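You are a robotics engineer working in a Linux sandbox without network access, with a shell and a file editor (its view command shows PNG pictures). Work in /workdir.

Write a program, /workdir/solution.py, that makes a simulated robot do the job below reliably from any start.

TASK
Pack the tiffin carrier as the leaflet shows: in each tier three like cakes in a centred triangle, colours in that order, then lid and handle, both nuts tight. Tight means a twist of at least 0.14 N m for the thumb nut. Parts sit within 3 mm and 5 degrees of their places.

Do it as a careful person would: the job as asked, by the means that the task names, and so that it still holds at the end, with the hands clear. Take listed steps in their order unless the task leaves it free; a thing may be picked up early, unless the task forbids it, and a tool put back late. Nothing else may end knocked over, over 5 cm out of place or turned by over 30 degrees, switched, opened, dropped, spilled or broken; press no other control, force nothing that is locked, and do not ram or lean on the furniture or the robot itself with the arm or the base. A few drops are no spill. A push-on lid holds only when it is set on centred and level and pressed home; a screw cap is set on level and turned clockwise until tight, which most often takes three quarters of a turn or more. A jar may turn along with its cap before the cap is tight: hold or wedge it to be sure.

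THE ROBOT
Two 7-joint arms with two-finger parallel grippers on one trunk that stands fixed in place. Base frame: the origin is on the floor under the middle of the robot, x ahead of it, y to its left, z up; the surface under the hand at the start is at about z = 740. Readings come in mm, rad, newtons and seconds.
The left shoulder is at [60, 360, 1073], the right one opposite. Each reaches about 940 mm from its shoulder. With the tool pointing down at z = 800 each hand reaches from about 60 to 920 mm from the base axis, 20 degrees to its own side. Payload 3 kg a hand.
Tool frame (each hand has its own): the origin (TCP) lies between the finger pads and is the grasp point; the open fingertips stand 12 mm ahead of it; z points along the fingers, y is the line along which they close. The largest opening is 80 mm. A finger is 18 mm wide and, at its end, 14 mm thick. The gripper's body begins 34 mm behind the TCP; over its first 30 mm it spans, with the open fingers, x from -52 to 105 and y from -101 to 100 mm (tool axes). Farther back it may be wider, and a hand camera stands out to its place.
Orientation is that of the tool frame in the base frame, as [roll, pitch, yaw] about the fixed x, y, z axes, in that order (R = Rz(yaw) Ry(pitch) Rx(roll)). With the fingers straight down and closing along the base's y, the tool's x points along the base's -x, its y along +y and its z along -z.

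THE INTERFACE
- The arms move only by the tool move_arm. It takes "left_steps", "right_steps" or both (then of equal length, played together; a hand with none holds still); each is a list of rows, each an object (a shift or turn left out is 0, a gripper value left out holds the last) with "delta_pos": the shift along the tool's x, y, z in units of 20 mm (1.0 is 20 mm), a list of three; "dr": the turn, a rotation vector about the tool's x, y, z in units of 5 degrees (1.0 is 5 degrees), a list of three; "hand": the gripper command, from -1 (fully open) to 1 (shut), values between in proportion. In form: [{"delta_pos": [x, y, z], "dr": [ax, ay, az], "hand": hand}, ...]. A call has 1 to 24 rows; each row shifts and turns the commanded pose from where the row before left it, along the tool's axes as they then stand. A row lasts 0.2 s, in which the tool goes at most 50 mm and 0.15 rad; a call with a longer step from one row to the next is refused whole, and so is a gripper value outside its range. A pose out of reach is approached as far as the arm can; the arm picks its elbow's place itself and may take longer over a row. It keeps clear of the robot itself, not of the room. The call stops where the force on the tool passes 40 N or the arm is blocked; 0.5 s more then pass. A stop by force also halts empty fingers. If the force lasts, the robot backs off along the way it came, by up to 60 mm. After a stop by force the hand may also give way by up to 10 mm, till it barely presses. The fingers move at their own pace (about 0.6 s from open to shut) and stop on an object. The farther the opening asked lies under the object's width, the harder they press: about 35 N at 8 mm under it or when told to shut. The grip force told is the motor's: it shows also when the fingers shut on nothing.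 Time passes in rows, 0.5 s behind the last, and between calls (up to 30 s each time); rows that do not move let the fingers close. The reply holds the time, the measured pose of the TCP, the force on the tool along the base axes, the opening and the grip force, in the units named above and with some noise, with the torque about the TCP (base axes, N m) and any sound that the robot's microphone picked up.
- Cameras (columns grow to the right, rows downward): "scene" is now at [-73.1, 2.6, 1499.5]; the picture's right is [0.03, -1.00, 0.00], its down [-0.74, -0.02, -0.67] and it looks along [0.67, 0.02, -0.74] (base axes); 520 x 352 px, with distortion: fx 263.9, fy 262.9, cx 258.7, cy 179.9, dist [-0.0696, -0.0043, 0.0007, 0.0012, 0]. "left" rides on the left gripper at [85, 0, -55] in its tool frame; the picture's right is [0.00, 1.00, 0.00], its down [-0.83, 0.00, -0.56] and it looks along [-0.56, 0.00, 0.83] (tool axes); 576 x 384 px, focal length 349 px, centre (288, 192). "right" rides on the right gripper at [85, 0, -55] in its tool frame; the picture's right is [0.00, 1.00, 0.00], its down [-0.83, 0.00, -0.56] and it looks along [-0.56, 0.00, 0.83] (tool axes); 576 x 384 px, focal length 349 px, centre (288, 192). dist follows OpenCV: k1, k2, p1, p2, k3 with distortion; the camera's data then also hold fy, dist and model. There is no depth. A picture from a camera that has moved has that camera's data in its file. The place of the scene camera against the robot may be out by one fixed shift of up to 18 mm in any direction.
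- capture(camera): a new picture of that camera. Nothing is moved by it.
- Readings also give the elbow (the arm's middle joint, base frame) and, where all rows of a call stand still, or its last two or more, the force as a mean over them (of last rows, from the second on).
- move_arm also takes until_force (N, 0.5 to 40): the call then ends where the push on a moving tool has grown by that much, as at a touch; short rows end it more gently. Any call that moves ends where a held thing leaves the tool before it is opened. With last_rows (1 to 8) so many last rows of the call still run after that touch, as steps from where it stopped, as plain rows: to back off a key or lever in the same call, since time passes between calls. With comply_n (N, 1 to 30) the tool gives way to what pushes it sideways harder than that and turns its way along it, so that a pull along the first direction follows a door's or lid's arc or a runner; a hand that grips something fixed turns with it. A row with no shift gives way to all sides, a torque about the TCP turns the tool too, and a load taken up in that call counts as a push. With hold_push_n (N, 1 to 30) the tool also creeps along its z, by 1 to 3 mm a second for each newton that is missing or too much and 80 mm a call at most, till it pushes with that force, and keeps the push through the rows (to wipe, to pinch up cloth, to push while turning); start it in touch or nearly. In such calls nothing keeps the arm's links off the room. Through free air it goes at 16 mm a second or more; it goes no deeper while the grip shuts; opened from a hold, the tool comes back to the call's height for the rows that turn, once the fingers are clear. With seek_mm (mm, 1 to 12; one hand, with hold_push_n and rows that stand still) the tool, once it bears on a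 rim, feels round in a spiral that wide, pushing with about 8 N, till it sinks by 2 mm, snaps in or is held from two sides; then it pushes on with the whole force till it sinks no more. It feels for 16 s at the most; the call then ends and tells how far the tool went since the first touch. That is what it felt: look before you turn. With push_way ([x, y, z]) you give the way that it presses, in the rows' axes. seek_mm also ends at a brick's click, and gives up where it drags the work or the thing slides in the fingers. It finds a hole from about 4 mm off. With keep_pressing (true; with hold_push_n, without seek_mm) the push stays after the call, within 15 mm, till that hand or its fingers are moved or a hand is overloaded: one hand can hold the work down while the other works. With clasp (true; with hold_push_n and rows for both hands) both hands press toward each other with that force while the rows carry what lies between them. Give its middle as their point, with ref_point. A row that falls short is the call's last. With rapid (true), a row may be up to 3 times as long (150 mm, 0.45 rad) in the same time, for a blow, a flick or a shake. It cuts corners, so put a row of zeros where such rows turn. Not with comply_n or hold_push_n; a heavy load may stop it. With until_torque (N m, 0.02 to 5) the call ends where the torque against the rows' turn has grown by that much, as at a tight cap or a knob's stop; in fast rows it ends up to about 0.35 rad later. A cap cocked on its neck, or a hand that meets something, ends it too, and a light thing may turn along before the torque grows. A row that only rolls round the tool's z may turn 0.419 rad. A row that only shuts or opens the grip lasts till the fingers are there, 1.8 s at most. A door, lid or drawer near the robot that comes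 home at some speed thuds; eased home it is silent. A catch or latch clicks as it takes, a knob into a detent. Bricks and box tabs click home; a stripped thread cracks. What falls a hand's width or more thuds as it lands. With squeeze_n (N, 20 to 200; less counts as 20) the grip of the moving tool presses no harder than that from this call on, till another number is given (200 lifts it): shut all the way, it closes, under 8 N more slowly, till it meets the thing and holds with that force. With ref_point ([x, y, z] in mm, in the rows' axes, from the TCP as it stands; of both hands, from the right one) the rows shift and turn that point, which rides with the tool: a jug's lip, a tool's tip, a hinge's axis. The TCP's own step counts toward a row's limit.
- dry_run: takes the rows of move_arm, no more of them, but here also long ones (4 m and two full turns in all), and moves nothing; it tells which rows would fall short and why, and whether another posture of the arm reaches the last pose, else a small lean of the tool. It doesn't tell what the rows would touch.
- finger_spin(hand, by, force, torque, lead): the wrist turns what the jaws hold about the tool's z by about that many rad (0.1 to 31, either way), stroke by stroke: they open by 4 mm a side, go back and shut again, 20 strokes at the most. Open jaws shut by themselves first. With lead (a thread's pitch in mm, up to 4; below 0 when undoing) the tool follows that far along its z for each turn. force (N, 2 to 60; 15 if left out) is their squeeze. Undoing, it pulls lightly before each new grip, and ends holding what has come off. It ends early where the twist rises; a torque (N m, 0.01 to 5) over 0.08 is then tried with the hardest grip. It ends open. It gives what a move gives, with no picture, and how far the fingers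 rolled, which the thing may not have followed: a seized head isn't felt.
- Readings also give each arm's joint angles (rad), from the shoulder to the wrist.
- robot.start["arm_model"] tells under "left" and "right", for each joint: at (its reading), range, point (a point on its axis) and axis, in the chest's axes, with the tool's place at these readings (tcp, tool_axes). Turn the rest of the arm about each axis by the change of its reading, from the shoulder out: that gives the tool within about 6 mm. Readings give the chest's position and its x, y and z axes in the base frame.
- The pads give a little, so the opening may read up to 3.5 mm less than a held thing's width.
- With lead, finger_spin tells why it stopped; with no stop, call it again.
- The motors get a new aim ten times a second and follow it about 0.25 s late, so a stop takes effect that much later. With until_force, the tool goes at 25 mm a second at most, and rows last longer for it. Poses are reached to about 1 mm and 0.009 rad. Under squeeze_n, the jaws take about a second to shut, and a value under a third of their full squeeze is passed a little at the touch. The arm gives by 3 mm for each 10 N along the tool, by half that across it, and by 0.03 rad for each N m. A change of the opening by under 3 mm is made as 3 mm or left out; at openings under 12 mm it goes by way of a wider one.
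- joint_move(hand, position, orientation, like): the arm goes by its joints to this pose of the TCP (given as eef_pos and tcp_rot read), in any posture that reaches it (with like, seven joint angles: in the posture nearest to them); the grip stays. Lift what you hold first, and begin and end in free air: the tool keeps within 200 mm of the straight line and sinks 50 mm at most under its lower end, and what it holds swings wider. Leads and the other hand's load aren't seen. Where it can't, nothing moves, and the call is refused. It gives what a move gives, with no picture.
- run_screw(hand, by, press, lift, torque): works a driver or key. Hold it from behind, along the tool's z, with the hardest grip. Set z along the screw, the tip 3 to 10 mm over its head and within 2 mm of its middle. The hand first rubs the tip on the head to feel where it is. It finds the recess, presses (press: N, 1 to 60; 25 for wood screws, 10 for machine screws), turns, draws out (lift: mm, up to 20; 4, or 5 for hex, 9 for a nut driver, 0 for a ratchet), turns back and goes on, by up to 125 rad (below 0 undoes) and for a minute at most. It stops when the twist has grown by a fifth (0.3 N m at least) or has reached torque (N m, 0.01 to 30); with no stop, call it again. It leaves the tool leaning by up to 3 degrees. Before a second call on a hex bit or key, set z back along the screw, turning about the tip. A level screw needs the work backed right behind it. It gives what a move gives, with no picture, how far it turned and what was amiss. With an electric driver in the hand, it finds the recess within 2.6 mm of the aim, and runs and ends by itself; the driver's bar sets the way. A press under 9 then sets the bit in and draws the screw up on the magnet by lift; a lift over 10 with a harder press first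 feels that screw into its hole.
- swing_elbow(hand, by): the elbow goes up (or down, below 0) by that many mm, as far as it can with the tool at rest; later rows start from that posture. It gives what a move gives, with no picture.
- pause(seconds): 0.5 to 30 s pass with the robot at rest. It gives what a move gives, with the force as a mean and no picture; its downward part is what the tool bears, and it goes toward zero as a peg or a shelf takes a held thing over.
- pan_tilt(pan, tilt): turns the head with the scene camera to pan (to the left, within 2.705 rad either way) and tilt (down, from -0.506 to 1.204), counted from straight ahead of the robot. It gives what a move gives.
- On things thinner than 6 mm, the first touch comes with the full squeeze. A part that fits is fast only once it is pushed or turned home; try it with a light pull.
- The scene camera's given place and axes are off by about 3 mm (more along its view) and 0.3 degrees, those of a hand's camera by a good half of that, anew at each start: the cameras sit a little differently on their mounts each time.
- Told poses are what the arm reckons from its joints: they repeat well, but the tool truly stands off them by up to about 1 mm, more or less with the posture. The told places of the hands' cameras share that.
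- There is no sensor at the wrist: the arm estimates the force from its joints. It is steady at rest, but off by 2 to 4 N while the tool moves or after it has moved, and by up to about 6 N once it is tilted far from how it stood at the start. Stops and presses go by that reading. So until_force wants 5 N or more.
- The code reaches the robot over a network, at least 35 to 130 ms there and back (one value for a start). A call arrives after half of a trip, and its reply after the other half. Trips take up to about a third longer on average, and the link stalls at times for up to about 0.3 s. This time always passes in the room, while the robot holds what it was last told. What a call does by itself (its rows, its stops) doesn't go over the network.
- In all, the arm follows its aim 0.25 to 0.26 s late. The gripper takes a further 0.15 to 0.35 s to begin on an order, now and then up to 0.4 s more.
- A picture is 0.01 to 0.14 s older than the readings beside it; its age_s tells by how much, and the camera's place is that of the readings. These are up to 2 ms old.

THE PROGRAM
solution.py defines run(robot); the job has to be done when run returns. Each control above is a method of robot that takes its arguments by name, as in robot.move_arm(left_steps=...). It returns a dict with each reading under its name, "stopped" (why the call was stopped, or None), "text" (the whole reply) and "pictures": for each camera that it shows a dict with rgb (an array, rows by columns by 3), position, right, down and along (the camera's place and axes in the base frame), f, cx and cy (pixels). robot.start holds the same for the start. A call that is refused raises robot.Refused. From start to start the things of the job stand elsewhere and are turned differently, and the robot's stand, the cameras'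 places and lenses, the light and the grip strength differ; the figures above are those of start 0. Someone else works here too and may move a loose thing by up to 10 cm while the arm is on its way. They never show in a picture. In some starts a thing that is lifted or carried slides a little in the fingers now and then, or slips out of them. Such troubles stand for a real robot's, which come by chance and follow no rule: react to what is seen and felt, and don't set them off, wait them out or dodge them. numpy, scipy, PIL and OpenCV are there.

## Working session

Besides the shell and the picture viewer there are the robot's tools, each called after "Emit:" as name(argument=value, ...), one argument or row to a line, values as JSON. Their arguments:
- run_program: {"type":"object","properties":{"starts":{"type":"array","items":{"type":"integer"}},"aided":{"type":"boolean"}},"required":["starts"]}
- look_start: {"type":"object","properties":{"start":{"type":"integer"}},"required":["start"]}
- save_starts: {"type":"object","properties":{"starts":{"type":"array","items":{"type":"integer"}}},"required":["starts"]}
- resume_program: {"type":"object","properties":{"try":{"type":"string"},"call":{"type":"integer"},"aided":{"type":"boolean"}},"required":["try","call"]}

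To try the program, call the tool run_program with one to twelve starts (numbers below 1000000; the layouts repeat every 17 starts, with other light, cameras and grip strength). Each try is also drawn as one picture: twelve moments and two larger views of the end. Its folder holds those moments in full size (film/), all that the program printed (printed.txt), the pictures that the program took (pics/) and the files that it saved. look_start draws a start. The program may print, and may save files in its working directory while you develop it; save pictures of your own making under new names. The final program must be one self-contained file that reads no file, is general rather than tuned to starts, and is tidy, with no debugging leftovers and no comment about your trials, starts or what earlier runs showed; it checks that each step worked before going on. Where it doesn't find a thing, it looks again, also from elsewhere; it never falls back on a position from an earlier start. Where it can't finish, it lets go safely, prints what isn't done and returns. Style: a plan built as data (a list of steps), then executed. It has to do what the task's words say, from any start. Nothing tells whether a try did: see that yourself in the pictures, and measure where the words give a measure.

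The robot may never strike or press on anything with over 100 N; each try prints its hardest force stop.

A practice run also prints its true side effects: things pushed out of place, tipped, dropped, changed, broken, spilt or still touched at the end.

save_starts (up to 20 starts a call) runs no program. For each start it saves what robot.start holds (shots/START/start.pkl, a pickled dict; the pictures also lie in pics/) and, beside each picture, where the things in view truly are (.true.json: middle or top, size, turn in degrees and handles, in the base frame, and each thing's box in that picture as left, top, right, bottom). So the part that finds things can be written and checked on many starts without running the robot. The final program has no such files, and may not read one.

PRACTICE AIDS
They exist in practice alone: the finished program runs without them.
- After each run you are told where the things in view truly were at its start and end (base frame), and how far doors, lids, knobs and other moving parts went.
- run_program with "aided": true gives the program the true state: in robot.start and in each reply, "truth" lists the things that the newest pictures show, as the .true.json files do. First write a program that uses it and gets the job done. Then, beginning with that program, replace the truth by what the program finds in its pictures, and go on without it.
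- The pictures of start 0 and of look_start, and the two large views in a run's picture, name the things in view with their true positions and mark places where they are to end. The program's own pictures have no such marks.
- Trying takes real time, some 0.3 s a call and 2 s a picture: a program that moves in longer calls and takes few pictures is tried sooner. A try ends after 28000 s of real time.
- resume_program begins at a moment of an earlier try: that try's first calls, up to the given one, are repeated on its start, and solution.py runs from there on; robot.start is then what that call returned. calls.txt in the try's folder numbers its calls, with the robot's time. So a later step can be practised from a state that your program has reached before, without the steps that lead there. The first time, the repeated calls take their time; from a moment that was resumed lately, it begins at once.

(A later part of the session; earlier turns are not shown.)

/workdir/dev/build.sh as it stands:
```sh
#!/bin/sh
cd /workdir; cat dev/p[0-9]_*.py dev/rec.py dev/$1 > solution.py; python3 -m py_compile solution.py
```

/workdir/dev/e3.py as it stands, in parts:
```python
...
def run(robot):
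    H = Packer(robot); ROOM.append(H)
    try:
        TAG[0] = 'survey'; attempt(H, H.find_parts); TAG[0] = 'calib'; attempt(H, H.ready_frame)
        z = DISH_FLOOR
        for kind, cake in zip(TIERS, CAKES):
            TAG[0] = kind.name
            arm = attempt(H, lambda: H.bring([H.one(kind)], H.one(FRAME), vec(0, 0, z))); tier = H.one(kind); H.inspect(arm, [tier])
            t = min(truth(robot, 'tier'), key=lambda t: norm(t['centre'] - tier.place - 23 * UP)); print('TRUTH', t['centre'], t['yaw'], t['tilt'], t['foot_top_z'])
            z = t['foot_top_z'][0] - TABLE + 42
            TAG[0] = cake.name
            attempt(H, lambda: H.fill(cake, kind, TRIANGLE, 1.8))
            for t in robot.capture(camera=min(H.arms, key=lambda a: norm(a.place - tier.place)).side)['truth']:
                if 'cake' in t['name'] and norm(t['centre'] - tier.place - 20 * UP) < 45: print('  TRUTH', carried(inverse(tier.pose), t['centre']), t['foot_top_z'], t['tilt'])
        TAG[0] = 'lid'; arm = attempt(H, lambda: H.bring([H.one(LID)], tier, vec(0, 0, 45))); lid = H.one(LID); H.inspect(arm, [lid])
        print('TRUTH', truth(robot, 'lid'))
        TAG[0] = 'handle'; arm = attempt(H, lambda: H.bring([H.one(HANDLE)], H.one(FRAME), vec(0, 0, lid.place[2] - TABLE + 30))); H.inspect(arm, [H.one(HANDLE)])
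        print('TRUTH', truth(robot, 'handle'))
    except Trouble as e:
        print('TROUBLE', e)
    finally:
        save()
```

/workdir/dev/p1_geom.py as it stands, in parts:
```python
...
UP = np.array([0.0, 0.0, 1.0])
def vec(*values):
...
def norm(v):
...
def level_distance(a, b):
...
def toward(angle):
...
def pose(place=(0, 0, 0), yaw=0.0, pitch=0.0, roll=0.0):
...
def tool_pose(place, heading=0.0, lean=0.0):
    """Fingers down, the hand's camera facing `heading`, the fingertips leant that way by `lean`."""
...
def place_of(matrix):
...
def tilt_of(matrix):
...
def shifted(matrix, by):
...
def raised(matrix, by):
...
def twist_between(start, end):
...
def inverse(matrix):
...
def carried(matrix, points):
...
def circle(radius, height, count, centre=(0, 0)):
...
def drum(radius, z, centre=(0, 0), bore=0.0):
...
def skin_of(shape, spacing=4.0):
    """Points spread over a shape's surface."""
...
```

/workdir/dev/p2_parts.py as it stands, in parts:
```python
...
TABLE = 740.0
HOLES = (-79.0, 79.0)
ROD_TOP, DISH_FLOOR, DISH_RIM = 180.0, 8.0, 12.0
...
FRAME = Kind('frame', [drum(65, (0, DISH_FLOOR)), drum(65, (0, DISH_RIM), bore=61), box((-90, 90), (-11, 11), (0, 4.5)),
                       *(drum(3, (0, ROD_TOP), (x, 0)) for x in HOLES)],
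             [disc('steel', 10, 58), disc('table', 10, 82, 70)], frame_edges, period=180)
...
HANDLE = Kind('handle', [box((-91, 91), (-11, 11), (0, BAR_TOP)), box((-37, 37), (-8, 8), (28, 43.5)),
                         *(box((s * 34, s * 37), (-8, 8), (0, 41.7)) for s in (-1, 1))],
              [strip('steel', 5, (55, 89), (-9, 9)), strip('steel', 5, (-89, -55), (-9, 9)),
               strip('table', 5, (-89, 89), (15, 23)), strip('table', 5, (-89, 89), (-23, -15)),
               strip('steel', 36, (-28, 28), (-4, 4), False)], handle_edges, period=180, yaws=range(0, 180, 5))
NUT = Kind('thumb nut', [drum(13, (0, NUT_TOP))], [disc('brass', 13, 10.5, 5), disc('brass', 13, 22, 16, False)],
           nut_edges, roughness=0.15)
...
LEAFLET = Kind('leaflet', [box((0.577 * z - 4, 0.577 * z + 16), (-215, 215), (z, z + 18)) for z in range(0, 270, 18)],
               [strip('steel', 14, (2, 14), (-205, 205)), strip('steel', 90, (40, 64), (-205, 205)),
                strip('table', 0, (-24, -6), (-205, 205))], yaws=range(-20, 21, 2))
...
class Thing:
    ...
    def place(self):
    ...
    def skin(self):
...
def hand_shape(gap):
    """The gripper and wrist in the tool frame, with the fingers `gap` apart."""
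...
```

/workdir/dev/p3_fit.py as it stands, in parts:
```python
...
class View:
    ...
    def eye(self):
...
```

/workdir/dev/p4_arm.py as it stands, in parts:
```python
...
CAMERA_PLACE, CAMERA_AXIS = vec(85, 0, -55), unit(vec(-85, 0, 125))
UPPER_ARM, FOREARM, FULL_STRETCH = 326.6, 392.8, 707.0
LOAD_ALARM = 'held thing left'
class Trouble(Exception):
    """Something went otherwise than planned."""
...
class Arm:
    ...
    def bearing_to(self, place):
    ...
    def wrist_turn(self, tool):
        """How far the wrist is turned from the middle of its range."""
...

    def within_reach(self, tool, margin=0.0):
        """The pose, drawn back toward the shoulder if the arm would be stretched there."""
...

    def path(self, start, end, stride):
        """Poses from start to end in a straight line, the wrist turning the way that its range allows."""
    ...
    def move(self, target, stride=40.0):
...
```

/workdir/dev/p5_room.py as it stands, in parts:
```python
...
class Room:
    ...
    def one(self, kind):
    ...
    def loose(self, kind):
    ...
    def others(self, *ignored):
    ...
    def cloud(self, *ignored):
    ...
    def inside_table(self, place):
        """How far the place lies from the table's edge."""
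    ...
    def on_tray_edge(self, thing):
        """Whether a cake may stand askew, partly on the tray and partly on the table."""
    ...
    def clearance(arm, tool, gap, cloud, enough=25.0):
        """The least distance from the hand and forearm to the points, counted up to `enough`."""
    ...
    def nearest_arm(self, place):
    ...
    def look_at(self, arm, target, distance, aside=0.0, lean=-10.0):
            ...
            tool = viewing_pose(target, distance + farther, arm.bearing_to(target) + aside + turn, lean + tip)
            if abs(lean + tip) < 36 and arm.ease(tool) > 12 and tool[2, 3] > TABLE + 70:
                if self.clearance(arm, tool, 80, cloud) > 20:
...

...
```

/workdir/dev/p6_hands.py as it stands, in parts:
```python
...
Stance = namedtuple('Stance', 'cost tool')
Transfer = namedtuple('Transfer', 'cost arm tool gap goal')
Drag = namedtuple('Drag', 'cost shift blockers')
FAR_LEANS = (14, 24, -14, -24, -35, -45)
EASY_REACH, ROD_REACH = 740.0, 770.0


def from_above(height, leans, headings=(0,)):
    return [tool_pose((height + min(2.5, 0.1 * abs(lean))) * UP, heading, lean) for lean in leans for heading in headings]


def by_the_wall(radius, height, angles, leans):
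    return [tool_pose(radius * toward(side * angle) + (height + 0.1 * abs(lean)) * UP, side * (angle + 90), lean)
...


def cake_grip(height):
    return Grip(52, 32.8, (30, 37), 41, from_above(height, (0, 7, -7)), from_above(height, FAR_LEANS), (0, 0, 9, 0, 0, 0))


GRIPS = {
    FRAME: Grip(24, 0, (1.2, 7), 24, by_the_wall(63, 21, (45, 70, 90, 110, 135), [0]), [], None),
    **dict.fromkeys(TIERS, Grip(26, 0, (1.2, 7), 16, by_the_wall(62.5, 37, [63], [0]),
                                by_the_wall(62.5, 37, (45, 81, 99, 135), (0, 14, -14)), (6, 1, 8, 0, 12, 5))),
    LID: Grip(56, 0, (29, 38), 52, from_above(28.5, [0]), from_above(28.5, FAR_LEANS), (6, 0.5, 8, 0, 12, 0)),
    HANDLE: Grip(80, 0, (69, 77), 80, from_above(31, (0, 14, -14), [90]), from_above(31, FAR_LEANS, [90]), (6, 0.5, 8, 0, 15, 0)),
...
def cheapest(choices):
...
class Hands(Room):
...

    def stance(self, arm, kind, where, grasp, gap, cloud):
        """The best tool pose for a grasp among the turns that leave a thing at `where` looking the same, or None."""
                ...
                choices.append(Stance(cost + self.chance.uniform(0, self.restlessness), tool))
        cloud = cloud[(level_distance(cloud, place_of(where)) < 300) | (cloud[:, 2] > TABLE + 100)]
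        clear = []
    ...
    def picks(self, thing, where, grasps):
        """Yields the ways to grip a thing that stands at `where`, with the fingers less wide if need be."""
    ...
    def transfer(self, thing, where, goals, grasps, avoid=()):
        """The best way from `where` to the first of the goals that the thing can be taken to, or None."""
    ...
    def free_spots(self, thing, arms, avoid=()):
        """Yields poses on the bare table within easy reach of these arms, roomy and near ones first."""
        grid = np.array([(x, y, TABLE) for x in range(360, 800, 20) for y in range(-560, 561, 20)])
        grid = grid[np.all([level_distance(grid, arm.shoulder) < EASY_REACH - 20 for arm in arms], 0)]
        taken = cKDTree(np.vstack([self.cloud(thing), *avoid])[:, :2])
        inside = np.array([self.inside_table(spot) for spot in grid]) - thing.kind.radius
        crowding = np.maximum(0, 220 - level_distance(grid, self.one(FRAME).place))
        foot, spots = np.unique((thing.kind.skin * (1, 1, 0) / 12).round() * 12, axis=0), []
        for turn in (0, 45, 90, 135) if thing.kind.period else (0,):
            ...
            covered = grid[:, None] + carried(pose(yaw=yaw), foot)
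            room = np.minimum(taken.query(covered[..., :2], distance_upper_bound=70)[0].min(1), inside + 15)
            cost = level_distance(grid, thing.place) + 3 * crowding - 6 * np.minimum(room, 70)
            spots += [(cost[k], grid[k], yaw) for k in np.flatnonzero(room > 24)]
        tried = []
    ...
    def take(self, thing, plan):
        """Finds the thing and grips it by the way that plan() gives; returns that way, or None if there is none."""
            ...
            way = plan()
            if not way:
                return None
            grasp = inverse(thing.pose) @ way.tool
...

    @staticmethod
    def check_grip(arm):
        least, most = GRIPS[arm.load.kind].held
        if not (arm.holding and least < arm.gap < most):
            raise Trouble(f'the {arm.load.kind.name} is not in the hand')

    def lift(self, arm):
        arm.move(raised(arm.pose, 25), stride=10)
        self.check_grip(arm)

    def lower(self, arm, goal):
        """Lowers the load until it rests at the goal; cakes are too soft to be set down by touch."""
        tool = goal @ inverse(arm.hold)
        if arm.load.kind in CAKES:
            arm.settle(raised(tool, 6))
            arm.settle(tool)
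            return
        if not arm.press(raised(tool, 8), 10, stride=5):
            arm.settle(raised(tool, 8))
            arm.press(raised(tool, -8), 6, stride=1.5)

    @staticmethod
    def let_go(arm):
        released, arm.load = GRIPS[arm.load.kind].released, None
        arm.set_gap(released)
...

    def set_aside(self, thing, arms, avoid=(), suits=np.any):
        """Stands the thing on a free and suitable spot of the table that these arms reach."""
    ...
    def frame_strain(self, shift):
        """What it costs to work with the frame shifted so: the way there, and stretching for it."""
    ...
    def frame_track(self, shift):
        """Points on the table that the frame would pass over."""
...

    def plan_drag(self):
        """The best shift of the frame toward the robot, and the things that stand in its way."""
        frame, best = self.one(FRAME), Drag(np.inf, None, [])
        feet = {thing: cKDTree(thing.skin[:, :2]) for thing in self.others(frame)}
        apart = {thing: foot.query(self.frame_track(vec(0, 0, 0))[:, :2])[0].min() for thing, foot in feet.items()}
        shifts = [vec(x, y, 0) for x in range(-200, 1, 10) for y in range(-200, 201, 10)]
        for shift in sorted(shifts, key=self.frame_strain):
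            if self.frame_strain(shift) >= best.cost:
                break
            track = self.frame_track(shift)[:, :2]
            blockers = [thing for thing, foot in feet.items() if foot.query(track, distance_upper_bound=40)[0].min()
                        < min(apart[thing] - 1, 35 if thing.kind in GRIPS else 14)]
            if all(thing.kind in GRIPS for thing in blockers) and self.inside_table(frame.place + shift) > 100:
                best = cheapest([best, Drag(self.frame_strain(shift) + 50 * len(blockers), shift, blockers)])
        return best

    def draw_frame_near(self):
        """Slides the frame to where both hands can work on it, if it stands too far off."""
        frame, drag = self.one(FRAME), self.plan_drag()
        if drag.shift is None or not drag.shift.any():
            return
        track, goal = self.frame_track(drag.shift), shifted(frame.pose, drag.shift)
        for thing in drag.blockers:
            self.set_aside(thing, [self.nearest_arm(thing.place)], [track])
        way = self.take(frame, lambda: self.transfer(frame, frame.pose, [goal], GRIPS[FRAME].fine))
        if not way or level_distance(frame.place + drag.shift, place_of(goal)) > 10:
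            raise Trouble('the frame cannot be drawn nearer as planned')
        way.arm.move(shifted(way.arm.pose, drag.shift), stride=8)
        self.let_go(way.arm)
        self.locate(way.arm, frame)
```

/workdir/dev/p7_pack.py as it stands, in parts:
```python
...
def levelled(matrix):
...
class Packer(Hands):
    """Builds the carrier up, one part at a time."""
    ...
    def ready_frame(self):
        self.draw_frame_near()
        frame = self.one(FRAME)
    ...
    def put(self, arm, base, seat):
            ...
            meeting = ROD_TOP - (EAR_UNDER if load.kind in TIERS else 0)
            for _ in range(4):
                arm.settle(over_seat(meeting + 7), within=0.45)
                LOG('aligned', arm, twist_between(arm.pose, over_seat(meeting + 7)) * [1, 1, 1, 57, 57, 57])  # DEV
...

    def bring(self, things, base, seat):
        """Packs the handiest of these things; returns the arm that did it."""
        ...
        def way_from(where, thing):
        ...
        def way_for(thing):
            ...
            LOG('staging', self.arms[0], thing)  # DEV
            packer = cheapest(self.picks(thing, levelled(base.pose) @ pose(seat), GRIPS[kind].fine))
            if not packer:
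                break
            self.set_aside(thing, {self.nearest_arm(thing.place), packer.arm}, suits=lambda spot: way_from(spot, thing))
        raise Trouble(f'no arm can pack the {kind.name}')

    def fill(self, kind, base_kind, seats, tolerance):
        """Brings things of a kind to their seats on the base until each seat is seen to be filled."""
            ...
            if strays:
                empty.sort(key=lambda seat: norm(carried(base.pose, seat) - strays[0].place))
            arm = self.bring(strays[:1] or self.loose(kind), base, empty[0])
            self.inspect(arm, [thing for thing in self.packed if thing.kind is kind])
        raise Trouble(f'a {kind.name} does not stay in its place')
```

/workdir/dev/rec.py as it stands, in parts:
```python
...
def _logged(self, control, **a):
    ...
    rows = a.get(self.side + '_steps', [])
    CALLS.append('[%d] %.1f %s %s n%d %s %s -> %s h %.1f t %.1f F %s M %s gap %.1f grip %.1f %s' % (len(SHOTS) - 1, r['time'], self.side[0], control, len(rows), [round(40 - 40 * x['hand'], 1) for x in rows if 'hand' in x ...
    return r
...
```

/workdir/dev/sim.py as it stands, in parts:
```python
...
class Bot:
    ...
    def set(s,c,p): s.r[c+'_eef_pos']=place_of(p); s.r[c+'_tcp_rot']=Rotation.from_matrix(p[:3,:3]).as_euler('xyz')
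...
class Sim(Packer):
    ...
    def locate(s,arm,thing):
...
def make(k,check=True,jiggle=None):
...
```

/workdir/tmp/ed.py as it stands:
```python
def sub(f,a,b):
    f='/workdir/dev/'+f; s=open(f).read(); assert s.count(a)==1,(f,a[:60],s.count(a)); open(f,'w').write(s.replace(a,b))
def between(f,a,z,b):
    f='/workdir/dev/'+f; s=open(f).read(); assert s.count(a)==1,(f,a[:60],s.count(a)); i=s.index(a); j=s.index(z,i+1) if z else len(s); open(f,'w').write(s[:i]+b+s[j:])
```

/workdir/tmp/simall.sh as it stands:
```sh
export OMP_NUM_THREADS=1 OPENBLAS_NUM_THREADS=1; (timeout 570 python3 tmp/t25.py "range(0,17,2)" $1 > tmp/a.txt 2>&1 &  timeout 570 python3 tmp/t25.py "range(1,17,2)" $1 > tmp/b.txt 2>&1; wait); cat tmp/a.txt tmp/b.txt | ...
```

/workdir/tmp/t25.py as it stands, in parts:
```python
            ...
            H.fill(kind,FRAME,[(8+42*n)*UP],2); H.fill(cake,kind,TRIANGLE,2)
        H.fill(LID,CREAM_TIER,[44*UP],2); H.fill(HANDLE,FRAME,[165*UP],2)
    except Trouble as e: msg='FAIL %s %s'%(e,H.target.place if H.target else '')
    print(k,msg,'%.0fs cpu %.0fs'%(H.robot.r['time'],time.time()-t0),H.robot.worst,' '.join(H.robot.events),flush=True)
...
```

```bash
cd /workdir/dev; python3 - <<'E'
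exec(open('/workdir/tmp/ed.py').read())
between('p6_hands.py',"    def stance(self","        cloud = cloud[(level_distance",'''    @staticmethod
    def reachable(arm, kind, where, grasp):
        """Yields the tool poses for a grasp, over the turns that leave a thing at `where` looking the same."""
        for turn in range(0, 360, kind.period or 10):
            tool = where @ pose(yaw=turn) @ grasp
            ease = min(arm.ease(tool), arm.ease(raised(tool, 60)))
            if ease > 5:
                across = max(0, -arm.sign * tool[1, 3])
                yield Stance(abs(arm.wrist_turn(tool)) / 30 + max(0, 25 - ease) / 2 + tilt_of(tool) / 4 + across / 50, tool)

    def approaches(self, thing):
        """All the arms and tool poses that could grip the thing if nothing stood around it."""
        grasps = GRIPS[thing.kind].fine + GRIPS[thing.kind].rough
        return [(arm, stance.tool) for grasp in grasps for arm in self.arms
                for stance in self.reachable(arm, thing.kind, thing.pose, grasp)]

    def movable(self):
        return [thing for thing in self.others(*self.packed) if thing.kind in GRIPS and thing.kind is not FRAME]

    def stance(self, arm, kind, where, grasp, gap, cloud):
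        """The best tool pose for a grasp that keeps clear of the points, or None."""
        choices = [Stance(cost + self.chance.uniform(0, self.restlessness), tool)
                   for cost, tool in self.reachable(arm, kind, where, grasp)]
''')
sub('p6_hands.py',"""        grid = np.array([(x, y, TABLE) for x in range(360, 800, 20) for y in range(-560, 561, 20)])
        grid = grid[np.all([level_distance(grid, arm.shoulder) < EASY_REACH - 20 for arm in arms], 0)]
""","""        grid = np.array([(x, y, TABLE) for x in range(360, 860, 20) for y in range(-600, 601, 20)])
        reach = np.max([level_distance(grid, arm.shoulder) for arm in arms], 0)
""")
sub('p6_hands.py',"""        crowding = np.maximum(0, 220 - level_distance(grid, self.one(FRAME).place))
""","""        strain = np.maximum(0, 220 - level_distance(grid, self.one(FRAME).place)) + np.maximum(0, reach - EASY_REACH + 40)
""")
sub('p6_hands.py',"3 * crowding","3 * strain")
sub('p6_hands.py',"np.flatnonzero(room > 24)","np.flatnonzero((room > 24) & (reach < EASY_REACH + 50))")
sub('p6_hands.py','within easy reach of these arms','within reach of these arms')
between('p6_hands.py',"    def set_aside(","        if not way:\n            raise Trouble(f'there is no way",'''    def clear_way(self, thing):
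        """If other loose things keep the hands from the thing, sets the fewest of them aside."""
        gap, near = GRIPS[thing.kind].opened, [other for other in self.movable() if other is not thing]
        fixed, best = self.cloud(thing, *near), Clearing(np.inf, None, [])
        for arm, tool in self.approaches(thing):
            if best.cost and self.clearance(arm, tool, gap, fixed) > 1:
                blockers = [other for other in near if self.clearance(arm, tool, gap, other.skin) < 1]
                best = cheapest([best, Clearing(len(blockers), tool, blockers)])
        for other in best.blockers:
            self.set_aside(other, avoid=[carried(best.move, skin_of(hand_shape(gap), 12))])

    def set_aside(self, thing, helper=None, avoid=(), suits=np.any):
        """Stands the thing on a free and suitable spot of the table, if need be one that the helper reaches too."""
        def plan():
            arm = self.nearest_arm(thing.place)
            spots = (spot for arms in ([arm], [arm, helper or arm]) for spot in self.free_spots(thing, arms, avoid))
            return self.transfer(thing, thing.pose, filter(suits, spots), GRIPS[thing.kind].fine + GRIPS[thing.kind].rough, avoid)

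        way = self.take(thing, plan)
''')
sub('p6_hands.py',"Drag = namedtuple('Drag', 'cost shift blockers')","Clearing = namedtuple('Clearing', 'cost move blockers')")
between('p6_hands.py',"    def plan_drag(self):",None,'''    def plan_drag(self):
        """The best shift of the frame for the work, and the things that stand in its way."""
        frame, best = self.one(FRAME), Clearing(np.inf, None, [])
        feet = {thing: cKDTree(thing.skin[:, :2]) for thing in self.others(frame)}
        apart = {thing: foot.query(self.frame_track(vec(0, 0, 0))[:, :2])[0].min() for thing, foot in feet.items()}
        carrier, fixed = carried(frame.pose, FULL_CARRIER), self.cloud(frame, *self.movable())
        approaches = {thing: self.approaches(thing) for thing in self.movable()}

        def hemmed_in(thing, shift):
            return not any(all(self.clearance(arm, tool, GRIPS[thing.kind].opened, cloud) > 6 for cloud in (carrier + shift, fixed))
                           for arm, tool in approaches[thing])

        hardest_first = sorted((thing for thing in approaches if not hemmed_in(thing, -2000 * UP)), key=lambda thing: len(approaches[thing]))
        shifts = [vec(x, y, 0) for x in range(-225, 1, 15) for y in range(-210, 211, 15)]
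        for shift in sorted(shifts, key=self.frame_strain):
            if self.frame_strain(shift) >= best.cost:
                break
            track = self.frame_track(shift)[:, :2]
            blockers = [thing for thing, foot in feet.items() if foot.query(track, distance_upper_bound=40)[0].min()
                        < min(apart[thing] - 1, 35 if thing in approaches else 14)]
            cost = self.frame_strain(shift) + 50 * len(blockers)
            if cost < best.cost and set(blockers) <= set(approaches) and self.inside_table(frame.place + shift) > 100:
                if not any(hemmed_in(thing, shift) for thing in hardest_first if thing not in blockers):
                    best = Clearing(cost, shift, blockers)
        return best

    def draw_frame_near(self):
        """Slides the frame to where the hands can work on it and still reach all the other parts."""
        frame, (_, shift, blockers) = self.one(FRAME), self.plan_drag()
        if shift is None or not shift.any():
            return
        track, goal = self.frame_track(shift), shifted(frame.pose, shift)
        for thing in blockers:
            self.set_aside(thing, avoid=[track, carried(goal, circle(150, 0, 60))])
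        way = self.take(frame, lambda: self.transfer(frame, frame.pose, [goal], GRIPS[FRAME].fine))
        if not way or level_distance(frame.place + shift, place_of(goal)) > 10:
            raise Trouble('the frame cannot be drawn nearer as planned')
        way.arm.move(shifted(way.arm.pose, shift), stride=8)
        self.let_go(way.arm)
        self.locate(way.arm, frame)
''')
sub('p6_hands.py',"EASY_REACH, ROD_REACH = 740.0, 770.0","""EASY_REACH, ROD_REACH = 740.0, 770.0
FULL_CARRIER = skin_of([drum(65, (0, 145)), *(drum(6, (0, ROD_TOP), (x, 0)) for x in HOLES)], 10)""")
sub('p7_pack.py',"""            self.set_aside(thing, {self.nearest_arm(thing.place), packer.arm}, suits=lambda spot: way_from(spot, thing))
""","""            self.clear_way(thing)
            if not way_for(thing):
                self.set_aside(thing, packer.arm, suits=lambda spot: way_from(spot, thing))
""")
s=open('sim.py').read()
s=s.replace("    def set_aside(s","    def draw_frame_near(s):\n        p=s.one(FRAME).place; t=time.time(); super().draw_frame_near(); s.robot.events.append('DRAG%s %.0fs'%((s.one(FRAME).place-p)[:2].round(),time.time()-t))\n    def set_aside(s"); open('sim.py','w').write(s)
E
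cd ..; sh tmp/simall.sh
```

```text
0 ok 663s cpu 60s (99, '') DRAG[0. 0.] 1s
2 ok 764s cpu 50s (99, '') handle[576 -10]>[ 720 -460] DRAG[-30. 0.] 3s red cake[818 -46]>[ 700 -300]
4 ok 849s cpu 44s (99, '') handle[567 36]>[760 439] red cake[502 62]>[499 360] DRAG[-90. -0.] 6s red cake[ 514 -456]>[ 520 -560] green cake[831 15]>[740 159] yellow cake[ 891 -298]>[ 740 -259]
6 ok 771s cpu 48s (99, '') handle[566 53]>[739 380] DRAG[-30. 0.] 2s green cake[ 672 -446]>[ 740 -519]
8 ok 707s cpu 57s (99, '') DRAG[0. 0.] 1s yellow cake[ 652 -165]>[ 740 -219]
10 ok 793s cpu 56s (99, '') DRAG[0. 0.] 1s red cake[ 485 -265]>[ 720 -300] pink tier[ 854 -196]>[ 780 -219] green cake[ 555 -468]>[ 559 -559] yellow cake[491 -99]>[500 -39]
12 ok 784s cpu 35s (99, '') handle[590 118]>[660 399] DRAG[-75. 0.] 2s red cake[ 700 -310]>[ 659 -500]
14 ok 756s cpu 43s (99, '') handle[523 65]>[560 380] DRAG[-45. -0.] 2s green cake[ 611 -274]>[ 700 -280]
16 ok 723s cpu 51s (99, '') DRAG[0. 0.] 1s green cake[ 540 -289]>[ 640 -220] yellow cake[ 399 -397]>[ 440 -500]
1 ok 689s cpu 51s (99, '') DRAG[-15. -0.] 2s
3 FAIL there is no way to fetch the green cake [871.95 22.05 740. ] 491s cpu 38s (99, '') handle[614 94]>[640 479] yellow cake[545 70]>[559 440] DRAG[-150. -0.] 3s red cake[540 -92]>[ 579 -459]
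5 ok 704s cpu 57s (99, '') DRAG[ 0. -30.] 1s
7 ok 703s cpu 48s (99, '') DRAG[-45. -0.] 1s yellow cake[ 498 -399]>[ 499 -500]
9 ok 877s cpu 54s (99, '') lid[574 363]>[819 539] handle[559 164]>[560 600] DRAG[-120. 180.] 5s red cake[ 667 -240]>[600 120] yellow cake[ 587 -290]>[740 -60] yellow cake[ 727 -221]>[739 -59]
11 ok 790s cpu 56s (99, '') handle[532 -15]>[ 740 -260] DRAG[-15. -15.] 5s red cake[ 447 -285]>[ 480 -600] yellow cake[ 608 -327]>[ 700 -379]
13 ok 772s cpu 49s (99, '') handle[587 142]>[739 459] green cake[680 16]>[500 239] DRAG[-90. -60.] 4s
15 ok 828s cpu 53s (99, '') handle[623 51]>[640 340] DRAG[-45. -0.] 2s red cake[ 861 -105]>[ 759 -380] green cake[ 711 -460]>[ 719 -540] green cake[ 590 -451]>[ 599 -540]
```

```bash
cd /workdir; python3 - <<'E'
exec(open('/workdir/tmp/ed.py').read())
between('p6_hands.py',"        def plan():\n            arm = self.nearest_arm","        way = self.take(thing, plan)",'''        grasps = GRIPS[thing.kind].fine + GRIPS[thing.kind].rough

        def plan():
            pickers = {pick.arm for pick in self.picks(thing, thing.pose, grasps)}
            teams = [[arm] for arm in self.arms if arm in pickers] + [self.arms]
            spots = (spot for arms in teams for spot in self.free_spots(thing, arms, avoid))
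            return self.transfer(thing, thing.pose, filter(suits, spots), grasps, avoid)

''')
sub('p6_hands.py','''    def set_aside(self, thing, helper=None, avoid=(), suits=np.any):
        """Stands the thing on a free and suitable spot of the table, if need be one that the helper reaches too."""''','''    def set_aside(self, thing, avoid=(), suits=np.any):
        """Stands the thing on a free spot of the table that suits the purpose."""''')
sub('p7_pack.py',"""            packer = cheapest(self.picks(thing, levelled(base.pose) @ pose(seat), GRIPS[kind].fine))
            if not packer:
                break
""","")
sub('p7_pack.py',"self.set_aside(thing, packer.arm, suits","self.set_aside(thing, suits")
E
cat > tmp/t27.py <<'E'
exec(open('/workdir/dev/sim.py').read())
for k in (9,1,5,11,3):
    H=make(k); f=H.one(FRAME); car=carried(f.pose,FULL_CARRIER); fixed=H.cloud(f,*H.movable())
    for t in H.movable():
        A=H.approaches(t); g=GRIPS[t.kind].opened
        if norm(t.place-f.place)<300:
            b=max(min(H.clearance(a,tool,g,car),H.clearance(a,tool,g,fixed)) for a,tool in A[::max(1,len(A)//60)])
            if b<8: print(k,t.kind.name,t.place,len(A),'full %.1f'%b,'empty %.1f'%max(min(H.clearance(a,tool,g,f.skin),H.clearance(a,tool,g,fixed)) for a,tool in A),'fixed %.1f'%max(H.clearance(a,tool,g,fixed) for a,tool in A), 'frame',f.place,'leaf',H.one(LEAFLET).place)
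E
python3 tmp/t27.py; python3 tmp/t25.py "[3]" | sed 's/  */ /g'
```

```text
9 thumb nut [876.63 101.16 739.96] 9 full -48.5 empty 9.0 fixed 15.7 frame [675.19 142.54 739.35] leaf [920. 152. 740.]
1 red cake [ 558.84 -217.24  746.  ] 422 full 7.0 empty 7.2 fixed 7.2 frame [667.93  49.82 740.55] leaf [860.  60. 740.]
1 green cake [794.79 -43.82 740.  ] 99 full 3.6 empty 22.8 fixed 25.0 frame [667.93  49.82 740.55] leaf [860.  60. 740.]
11 thumb nut [749.04 -52.14 739.94] 183 full -2.8 empty 14.5 fixed 25.0 frame [641.23 -58.32 739.23] leaf [872. -52. 740.]
3 red cake [608.26 -64.67 746.  ] 503 full 7.4 empty 7.4 fixed 7.4 frame [760.61  90.85 739.68] leaf [954. 160. 740.]
3 FAIL there is no way to fetch the green cake [871.95 22.05 740. ] 494s cpu 35s (99, '') handle[614 94]>[640 479] yellow cake[545 70]>[559 440] DRAG[-150. -0.] 4s red cake[540 -92]>[759 259]Traceback (most recent call last):
  File "/workdir/tmp/t27.py", line 7, in <module>
    b=max(min(H.clearance(a,tool,g,car),H.clearance(a,tool,g,fixed)) for a,tool in A[::max(1,len(A)//60)])
ValueError: max() iterable argument is empty
```

```bash
cd /workdir; cat > tmp/t28.py <<'E'
exec(open('/workdir/dev/sim.py').read())
for k in range(17):
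    H=make(k); o=[]
    for t in H.movable():
        d=min(level_distance(t.place,a.shoulder) for a in H.arms)
        if d>825: o.append('%s(%d,%d) %d n%d'%(t.kind.name,*t.place[:2],d,len(H.approaches(t))))
    if o: print(k,' | '.join(o))
E
python3 tmp/t28.py; cat > dev/e7.py <<'E'
def run(robot):
    H = Packer(robot); arm = H.arms[0]
    for lean in (-35, -45, -52):
        out = []
        for x in (850, 865, 872, 880, 890, 900):
            tool = tool_pose((x, 22, 764), arm.bearing_to(vec(x, 22, 0)) + 180, lean)
            ps = [arm.pose, *arm.path(arm.pose, raised(tool, 60), 1000)][::4] + [raised(tool, 60), tool]
            st = [twist_between(np.eye(4), inverse(a) @ b) for a, b in zip(ps, ps[1:])]
            r = robot.dry_run(left_steps=[{'delta_pos': (s[:3] / 20).tolist(), 'dr': (np.degrees(s[3:]) / 5).tolist()} for s in st])
            print(lean, x, 'ease %.1f' % arm.ease(tool), len(st), r['text'][-170:].replace('\n', ' '))
E
dev/build.sh e7.py
```

```text
3 green cake(871,22) 879 n0 | thumb nut(896,168) 858 n9
4 green cake(831,15) 845 n27 | yellow cake(891,-298) 833 n26 | thumb nut(893,335) 833 n27
6 thumb nut(880,468) 827 n29
9 thumb nut(876,101) 856 n9
12 thumb nut(890,-63) 882 n0
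15 red cake(861,-105) 840 n21
```

Emit:
run_program(
  starts=[3],
  aided=true,
)

```text
start 3: the program ran to its end; ended at 2 s after 18 calls; force stops 0; side effects: none; picture: runs/031_start3/film.png
truly, at the start (base frame, mm): tiffin frame middle [761.0, 92.0, 830.0], turned -88.0 degrees; tiffin tier middle [811.0, 326.0, 763.0], turned 4.0 degrees; ang ku cake middle [525.0, -186.0, 751.0], turned -134.0 degrees; ang ku cake middle [540.0, -92.0, 754.0], turned 90.0 degrees; ang ku cake middle [609.0, -64.0, 757.0], turned 110.0 degrees; tiffin tier middle [850.0, -154.0, 763.0], turned -7.0 degrees; pandan cup cake middle [809.0, -271.0, 751.0], turned 151.0 degrees; pandan cup cake middle [872.0, 22.0, 751.0], turned -144.0 degrees; pandan cup cake middle [603.0, -175.0, 757.0], turned -107.0 degrees; tiffin tier middle [788.0, 557.0, 763.0], turned -101.0 degrees; apam cake middle [601.0, -343.0, 759.0], turned 25.0 degrees; apam cake middle [547.0, 71.0, 753.0], turned -128.0 degrees; apam cake middle [757.0, -377.0, 753.0], turned -94.0 degrees; tiffin lid middle [600.0, 304.0, 755.0], turned -79.0 degrees; tiffin handle middle [616.0, 95.0, 762.0], turned -88.0 degrees; thumb nut middle [898.0, 168.0, 747.0], turned 61.0 degrees
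truly, at the end (base frame, mm): tiffin frame middle [761.0, 92.0, 830.0], turned -88.0 degrees; tiffin tier middle [811.0, 326.0, 763.0], turned 4.0 degrees; ang ku cake middle [525.0, -186.0, 751.0], turned -134.0 degrees; ang ku cake middle [540.0, -92.0, 754.0], turned 90.0 degrees; ang ku cake middle [609.0, -64.0, 757.0], turned 110.0 degrees; tiffin tier middle [850.0, -154.0, 763.0], turned -7.0 degrees; pandan cup cake middle [809.0, -271.0, 751.0], turned 151.0 degrees; pandan cup cake middle [872.0, 22.0, 751.0], turned -144.0 degrees; pandan cup cake middle [603.0, -175.0, 757.0], turned -107.0 degrees; tiffin tier middle [788.0, 557.0, 763.0], turned -101.0 degrees; apam cake middle [601.0, -343.0, 759.0], turned 25.0 degrees; apam cake middle [547.0, 71.0, 753.0], turned -128.0 degrees; apam cake middle [757.0, -377.0, 753.0], turned -94.0 degrees; tiffin lid middle [600.0, 304.0, 755.0], turned -79.0 degrees; tiffin handle middle [616.0, 95.0, 762.0], turned -88.0 degrees; thumb nut middle [898.0, 168.0, 747.0], turned 61.0 degrees
-35 850 ease 12.0 10 every row is in reach
-35 865 ease -1.3 10 every row is in reach
-35 872 ease -7.5 10 every row is in reach
-35 880 ease -14.6 10 every row is in reach
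-35 890 ease -23.5 10 left hand would fall short: row 10 (row 10: the arm is stretched; short by 40.0 mm and 0.0 rad; no clear posture reaches the last pose from here)
-35 900 ease -32.5 10 left hand would fall short: row 8, 9, 10 (row 8: the arm is stretched; short by 10.0 mm and 0.087 rad; no clear posture reaches the last pose from here)
-45 850 ease 17.0 10 every row is in reach
-45 865 ease 5.5 10 every row is in reach
-45 872 ease -0.7 10 every row is in reach
-45 880 ease -7.7 10 every row is in reach
-45 890 ease -16.5 10 left hand would fall short: row 10 (row 10: the arm is stretched; short by 16.0 mm and 0.0 rad; no clear posture reaches the last pose from here)
-45 900 ease -25.3 10 left hand would fall short: row 10 (row 10: the arm is stretched; short by 41.0 mm and 0.0 rad; no clear posture reaches the last pose from here)
-52 850 ease 17.0 10 every row is in reach
-52 865 ease 4.8 10 every row is in reach
-52 872 ease -1.2 10 every row is in reach
-52 880 ease -8.1 10 every row is in reach
-52 890 ease -16.8 10 left hand would fall short: row 10 (row 10: the arm is stretched; short by 16.0 mm and 0.0 rad; no clear posture reaches the last pose from here)
-52 900 ease -25.5 10 left hand would fall short: row 10 (row 10: the arm is stretched; short by 45.0 mm and 0.0 rad; no clear posture reaches the last pose from here)
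```

```bash
cd /workdir; python3 - <<'E'
exec(open('/workdir/tmp/ed.py').read())
sub('p4_arm.py',"326.6, 392.8, 707.0","326.6, 392.8, 713.0")
sub('p4_arm.py',"def within_reach(self, tool, margin=0.0):","def within_reach(self, tool, margin=4.0):")
sub('p5_room.py',"arm.ease(tool) > 12","arm.ease(tool) > 18")
sub('p6_hands.py',"max(0, 25 - ease) / 2","max(0, 30 - ease) / 2")
between('p6_hands.py',"def from_above(","def by_the_wall",'''def from_above(height, leans, heading=0.0):
    return [tool_pose((height + min(2.5, 0.1 * abs(lean))) * UP - 0.1 * lean * toward(heading), heading, lean) for lean in leans]


''')
s=open('/workdir/dev/p6_hands.py').read().replace(", [90])",", 90)"); open('/workdir/dev/p6_hands.py','w').write(s)
sub('p6_hands.py',"from_above(height, FAR_LEANS), (0, 0, 9","from_above(height - 1.5, FAR_LEANS), (0, 0, 9")
sub('p6_hands.py',"""        for thing in blockers:
""","""        for thing in blockers:
""")
s=open('/workdir/tmp/t25.py').read().replace("H.fill(HANDLE,FRAME,[165*UP],2)","H.fill(HANDLE,FRAME,[165*UP],2)\n        for x in HOLES: H.bring(H.loose(NUT),H.one(FRAME),vec(x,0,180))"); open('/workdir/tmp/t25.py','w').write(s)
E
sh tmp/simall.sh
```

```text
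0 ok 792s cpu 67s (99, '') DRAG[0. 0.] 1s thumb nut[ 743 -331]>[ 679 -119] thumb nut[858 352]>[760 360]
2 ok 866s cpu 52s (99, '') handle[576 -10]>[740 420] DRAG[-30. 0.] 4s red cake[818 -46]>[ 739 -380] thumb nut[861 336]>[759 339]
4 ok 931s cpu 50s (99, '') handle[567 36]>[760 439] DRAG[-75. -0.] 5s red cake[ 514 -456]>[ 520 -559] green cake[831 15]>[740 179] yellow cake[ 891 -298]>[ 739 -259] thumb nut[893 335]>[760 340]
6 ok 903s cpu 52s (99, '') handle[566 53]>[740 380] DRAG[-30. 0.] 3s green cake[ 672 -446]>[ 740 -519] thumb nut[880 468]>[760 439] thumb nut[ 869 -296]>[ 499 -179]
8 ok 792s cpu 63s (99, '') DRAG[0. 0.] 1s yellow cake[ 652 -165]>[720 199]
10 ok 849s cpu 64s (99, '') DRAG[0. 0.] 2s red cake[ 485 -265]>[699 219] green cake[ 555 -468]>[ 559 -559] yellow cake[491 -99]>[500 -39]
12 ok 881s cpu 48s (99, '') handle[590 118]>[660 399] DRAG[-75. 0.] 3s red cake[ 700 -310]>[ 659 -500] thumb nut[890 -63]>[ 780 -179]
14 ok 827s cpu 49s (99, '') handle[523 65]>[560 380] DRAG[-45. -0.] 3s green cake[ 611 -274]>[460 100]
16 ok 799s cpu 68s (99, '') DRAG[0. 0.] 1s green cake[ 540 -289]>[ 640 -160] yellow cake[ 399 -397]>[ 640 -160]
1 ok 762s cpu 55s (99, '') DRAG[-15. -0.] 2s
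3 FAIL there is no way to fetch the green cake [871.95 22.05 740. ] 5s cpu 5s (99, '') 
5 ok 811s cpu 94s (99, '') DRAG[ 0. -30.] 1s thumb nut[771 -8]>[680 -79]
7 ok 774s cpu 58s (99, '') DRAG[-45. -0.] 1s yellow cake[ 498 -399]>[440 -20]
9 ok 995s cpu 52s (99, '') lid[574 363]>[519 520] handle[559 164]>[780 600] DRAG[-75. 150.] 6s red cake[ 667 -240]>[699 99] yellow cake[ 587 -290]>[699 100] yellow cake[ 727 -221]>[739 -60] thumb nut[876 101]>[720 99] thumb nut[ 840 -212]>[719 -40]
11 ok 876s cpu 118s (99, '') handle[532 -15]>[700 340] DRAG[-15. -0.] 6s red cake[ 447 -285]>[480 20] yellow cake[ 608 -327]>[460 -79] thumb nut[749 -52]>[ 740 -240]
13 ok 838s cpu 61s (99, '') handle[587 142]>[739 459] green cake[680 16]>[500 239] DRAG[-90. -60.] 5s
15 ok 925s cpu 59s (99, '') handle[623 51]>[640 340] DRAG[-45. -0.] 3s red cake[ 861 -105]>[ 759 -380] green cake[ 711 -460]>[ 720 -540] green cake[ 590 -451]>[ 599 -540] thumb nut[873 340]>[760 339]
```

```bash
cd /workdir; python3 - <<'E'
exec(open('/workdir/tmp/ed.py').read())
between('p6_hands.py',"    def plan_drag(self):",None,'''    def plan_drag(self, suits=lambda shift: True):
        """The best shift of the frame that suits the purpose, and the things that stand in its way."""
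        frame, best = self.one(FRAME), Clearing(np.inf, vec(0, 0, 0), [])
        feet = {thing: cKDTree(thing.skin[:, :2]) for thing in self.others(frame)}
        apart = {thing: foot.query(self.frame_track(best.move)[:, :2])[0].min() for thing, foot in feet.items()}
        yielding = {thing for thing in self.movable() if self.within_grasp(thing)(frame.skin)}
        shifts = [vec(x, y, 0) for x in range(-225, 46, 15) for y in range(-240, 241, 15)]
        for shift in sorted(shifts, key=self.frame_strain):
            if self.frame_strain(shift) >= best.cost:
                break
            track = self.frame_track(shift)[:, :2]
            blockers = [thing for thing, foot in feet.items() if foot.query(track, distance_upper_bound=40)[0].min()
                        < min(apart[thing] - 1, 35 if thing in yielding else 14)]
            cost = self.frame_strain(shift) + 50 * len(blockers)
            if cost < best.cost and set(blockers) <= yielding and self.inside_table(frame.place + shift) > 100 and suits(shift):
                best = Clearing(cost, shift, blockers)
        return best

    def frame_space(self, shift):
        """Points that are to be kept free: the frame's track, and room to work at its end."""
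        return [self.frame_track(shift), self.one(FRAME).place + shift + circle(150, 0, 60)]

    def drag_frame(self, drag):
        frame = self.one(FRAME)
        if not drag.move.any():
            return
        goal = shifted(frame.pose, drag.move)
        for thing in drag.blockers:
            self.set_aside(thing, self.frame_space(drag.move))
        way = self.take(frame, lambda: self.transfer(frame, frame.pose, [goal], GRIPS[FRAME].fine))
        if not way or level_distance(frame.place + drag.move, place_of(goal)) > 10:
            raise Trouble('the frame cannot be slid as planned')
        way.arm.move(shifted(way.arm.pose, drag.move), stride=8)
        self.let_go(way.arm)
        self.locate(way.arm, frame)

    def make_room(self):
        """Slides the frame to where the hands can work on it, fetching first what the carrier would hem in."""
        frame = self.one(FRAME)
        for _ in range(6):
            drag = self.plan_drag()
            carrier = carried(frame.pose, FULL_CARRIER) + drag.move
            tests = {thing: self.within_grasp(thing) for thing in self.movable() if thing not in drag.blockers}
            thing = next((thing for thing, test in tests.items() if not test(carrier) and test(carrier[:0])), None)
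            if not thing:
                break
            space = self.frame_space(drag.move)
            self.drag_frame(self.plan_drag(lambda shift: tests[thing](frame.skin + shift)))
            self.clear_way(thing)
            self.set_aside(thing, space)
        self.drag_frame(self.plan_drag())
''')
sub('p6_hands.py',"    def stance(self",'''    def within_grasp(self, thing):
        """A test of whether a hand could get at the thing past given points, loose things apart."""
        gap, fixed = GRIPS[thing.kind].opened, self.cloud(self.one(FRAME), *self.movable())
        approaches = self.approaches(thing)
        return lambda points: any(all(self.clearance(arm, tool, gap, cloud) > 5 for cloud in (points, fixed))
                                  for arm, tool in approaches)

    def stance(self''')
sub('p7_pack.py',"self.draw_frame_near()","self.make_room()")
between('p7_pack.py',"    def bring(self","        for _ in range(4):\n            way = way_for",'''    def bring(self, things, base, seats):
        """Takes the handiest of these things to the handiest of these seats; returns the arm that did it."""
        kind = things[0].kind

        def way_from(where, thing, seat):
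            return self.transfer(thing, where, [levelled(base.pose) @ pose(seat)], GRIPS[kind].fine)

        def direct_way(thing, seat):
            return None if self.on_tray_edge(thing) else way_from(thing.pose, thing, seat)

        thing, seat = min(itertools.product(things, seats), key=lambda pair: getattr(direct_way(*pair), 'cost', np.inf))
''')
s=open('/workdir/dev/p7_pack.py').read().replace("way_for(thing)","direct_way(thing, seat)").replace("way_from(spot, thing)","way_from(spot, thing, seat)"); open('/workdir/dev/p7_pack.py','w').write(s)
sub('p7_pack.py',"""                empty.sort(key=lambda seat: norm(carried(base.pose, seat) - strays[0].place))
            arm = self.bring(strays[:1] or self.loose(kind), base, empty[0])
""","""                empty = [min(empty, key=lambda seat: norm(carried(base.pose, seat) - strays[0].place))]
            arm = self.bring(strays[:1] or self.loose(kind), base, empty)
""")
s=open('/workdir/tmp/t25.py').read().replace("        for x in HOLES: H.bring(H.loose(NUT),H.one(FRAME),vec(x,0,180))","        H.fill(NUT,FRAME,[vec(x,0,180) for x in HOLES],2)"); open('/workdir/tmp/t25.py','w').write(s)
s=open('/workdir/dev/sim.py').read()
s=s.replace("def draw_frame_near(s):","def drag_frame(s,d):").replace("super().draw_frame_near(); s.robot.events.append('DRAG%s %.0fs'%((s.one(FRAME).place-p)[:2].round(),time.time()-t))","super().drag_frame(d); d.move.any() and s.robot.events.append('DRAG%s'%d.move[:2])"); open('/workdir/dev/sim.py','w').write(s)
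E
sh tmp/simall.sh
```

```text
0 ok 780s cpu 88s (99, '') thumb nut[858 352]>[760 360]
2 ok 857s cpu 87s (99, '') red cake[818 -46]>[ 739 -379] handle[576 -10]>[600 199] thumb nut[861 336]>[760 339]
4 ok 922s cpu 62s (99, '') DRAG[ 15. -30.] green cake[831 15]>[760 360] red cake[ 514 -456]>[ 519 -559] yellow cake[ 891 -298]>[ 739 -260] thumb nut[893 335]>[759 340]
6 ok 911s cpu 71s (99, '') handle[566 53]>[740 380] DRAG[-30. 0.] green cake[ 672 -446]>[ 740 -519] thumb nut[880 468]>[759 440] thumb nut[ 869 -296]>[ 499 -179]
8 ok 802s cpu 85s (99, '') yellow cake[ 652 -165]>[720 199]
10 ok 851s cpu 78s (99, '') red cake[ 485 -265]>[699 219] green cake[ 555 -468]>[ 559 -559] yellow cake[491 -99]>[499 -39]
12 ok 895s cpu 64s (99, '') handle[590 118]>[660 399] DRAG[-75. 0.] red cake[ 700 -310]>[ 659 -500] thumb nut[890 -63]>[560 140]
1 ok 808s cpu 82s (99, '') green cake[794 -43]>[620 400]
3 ok 980s cpu 82s (99, '') handle[614 94]>[640 479] yellow cake[545 70]>[559 440] DRAG[-135. 15.] green cake[871 22]>[700 360] DRAG[ 0. -15.] thumb nut[896 168]>[640 600] red cake[540 -92]>[759 260]
5 ok 813s cpu 115s (99, '') DRAG[ 0. -30.] thumb nut[771 -8]>[ 719 -120]
7 ok 790s cpu 76s (99, '') DRAG[-45. 0.] yellow cake[ 498 -399]>[440 -19]
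9 ok 878s cpu 86s (99, '') handle[559 164]>[560 479] DRAG[-75. 0.] thumb nut[876 101]>[800 239] thumb nut[ 840 -212]>[ 740 -219]
11 ok 852s cpu 95s (99, '') thumb nut[749 -52]>[640 260] red cake[ 447 -285]>[439 -20] yellow cake[ 608 -327]>[ 440 -100]
```

```bash
cd /workdir/dev; python3 - <<'E'
exec(open('/workdir/tmp/ed.py').read())
sub('p6_hands.py',"inside + 15)","inside)")
sub('e3.py',"H.one(FRAME), vec(0, 0, z))","H.one(FRAME), [vec(0, 0, z)])")
sub('e3.py',"tier, vec(0, 0, 45))","tier, [vec(0, 0, 45)])")
sub('e3.py',"vec(0, 0, lid.place[2] - TABLE + 30))","[vec(0, 0, lid.place[2] - TABLE + 30)])")
sub('rec.py',"(r['stopped'] or '')[:110]))","(r['stopped'] or '')[:110] + ''.join(' <%s: %s>' % (k, str(v)[:150]) for k, v in r.items() if not k.startswith(('left_', 'right_', 'time', 'chest', 'head', 'stopped', 'text', 'pictures', 'truth')))))")
E
./build.sh e3.py
```

```text
(no output)
```

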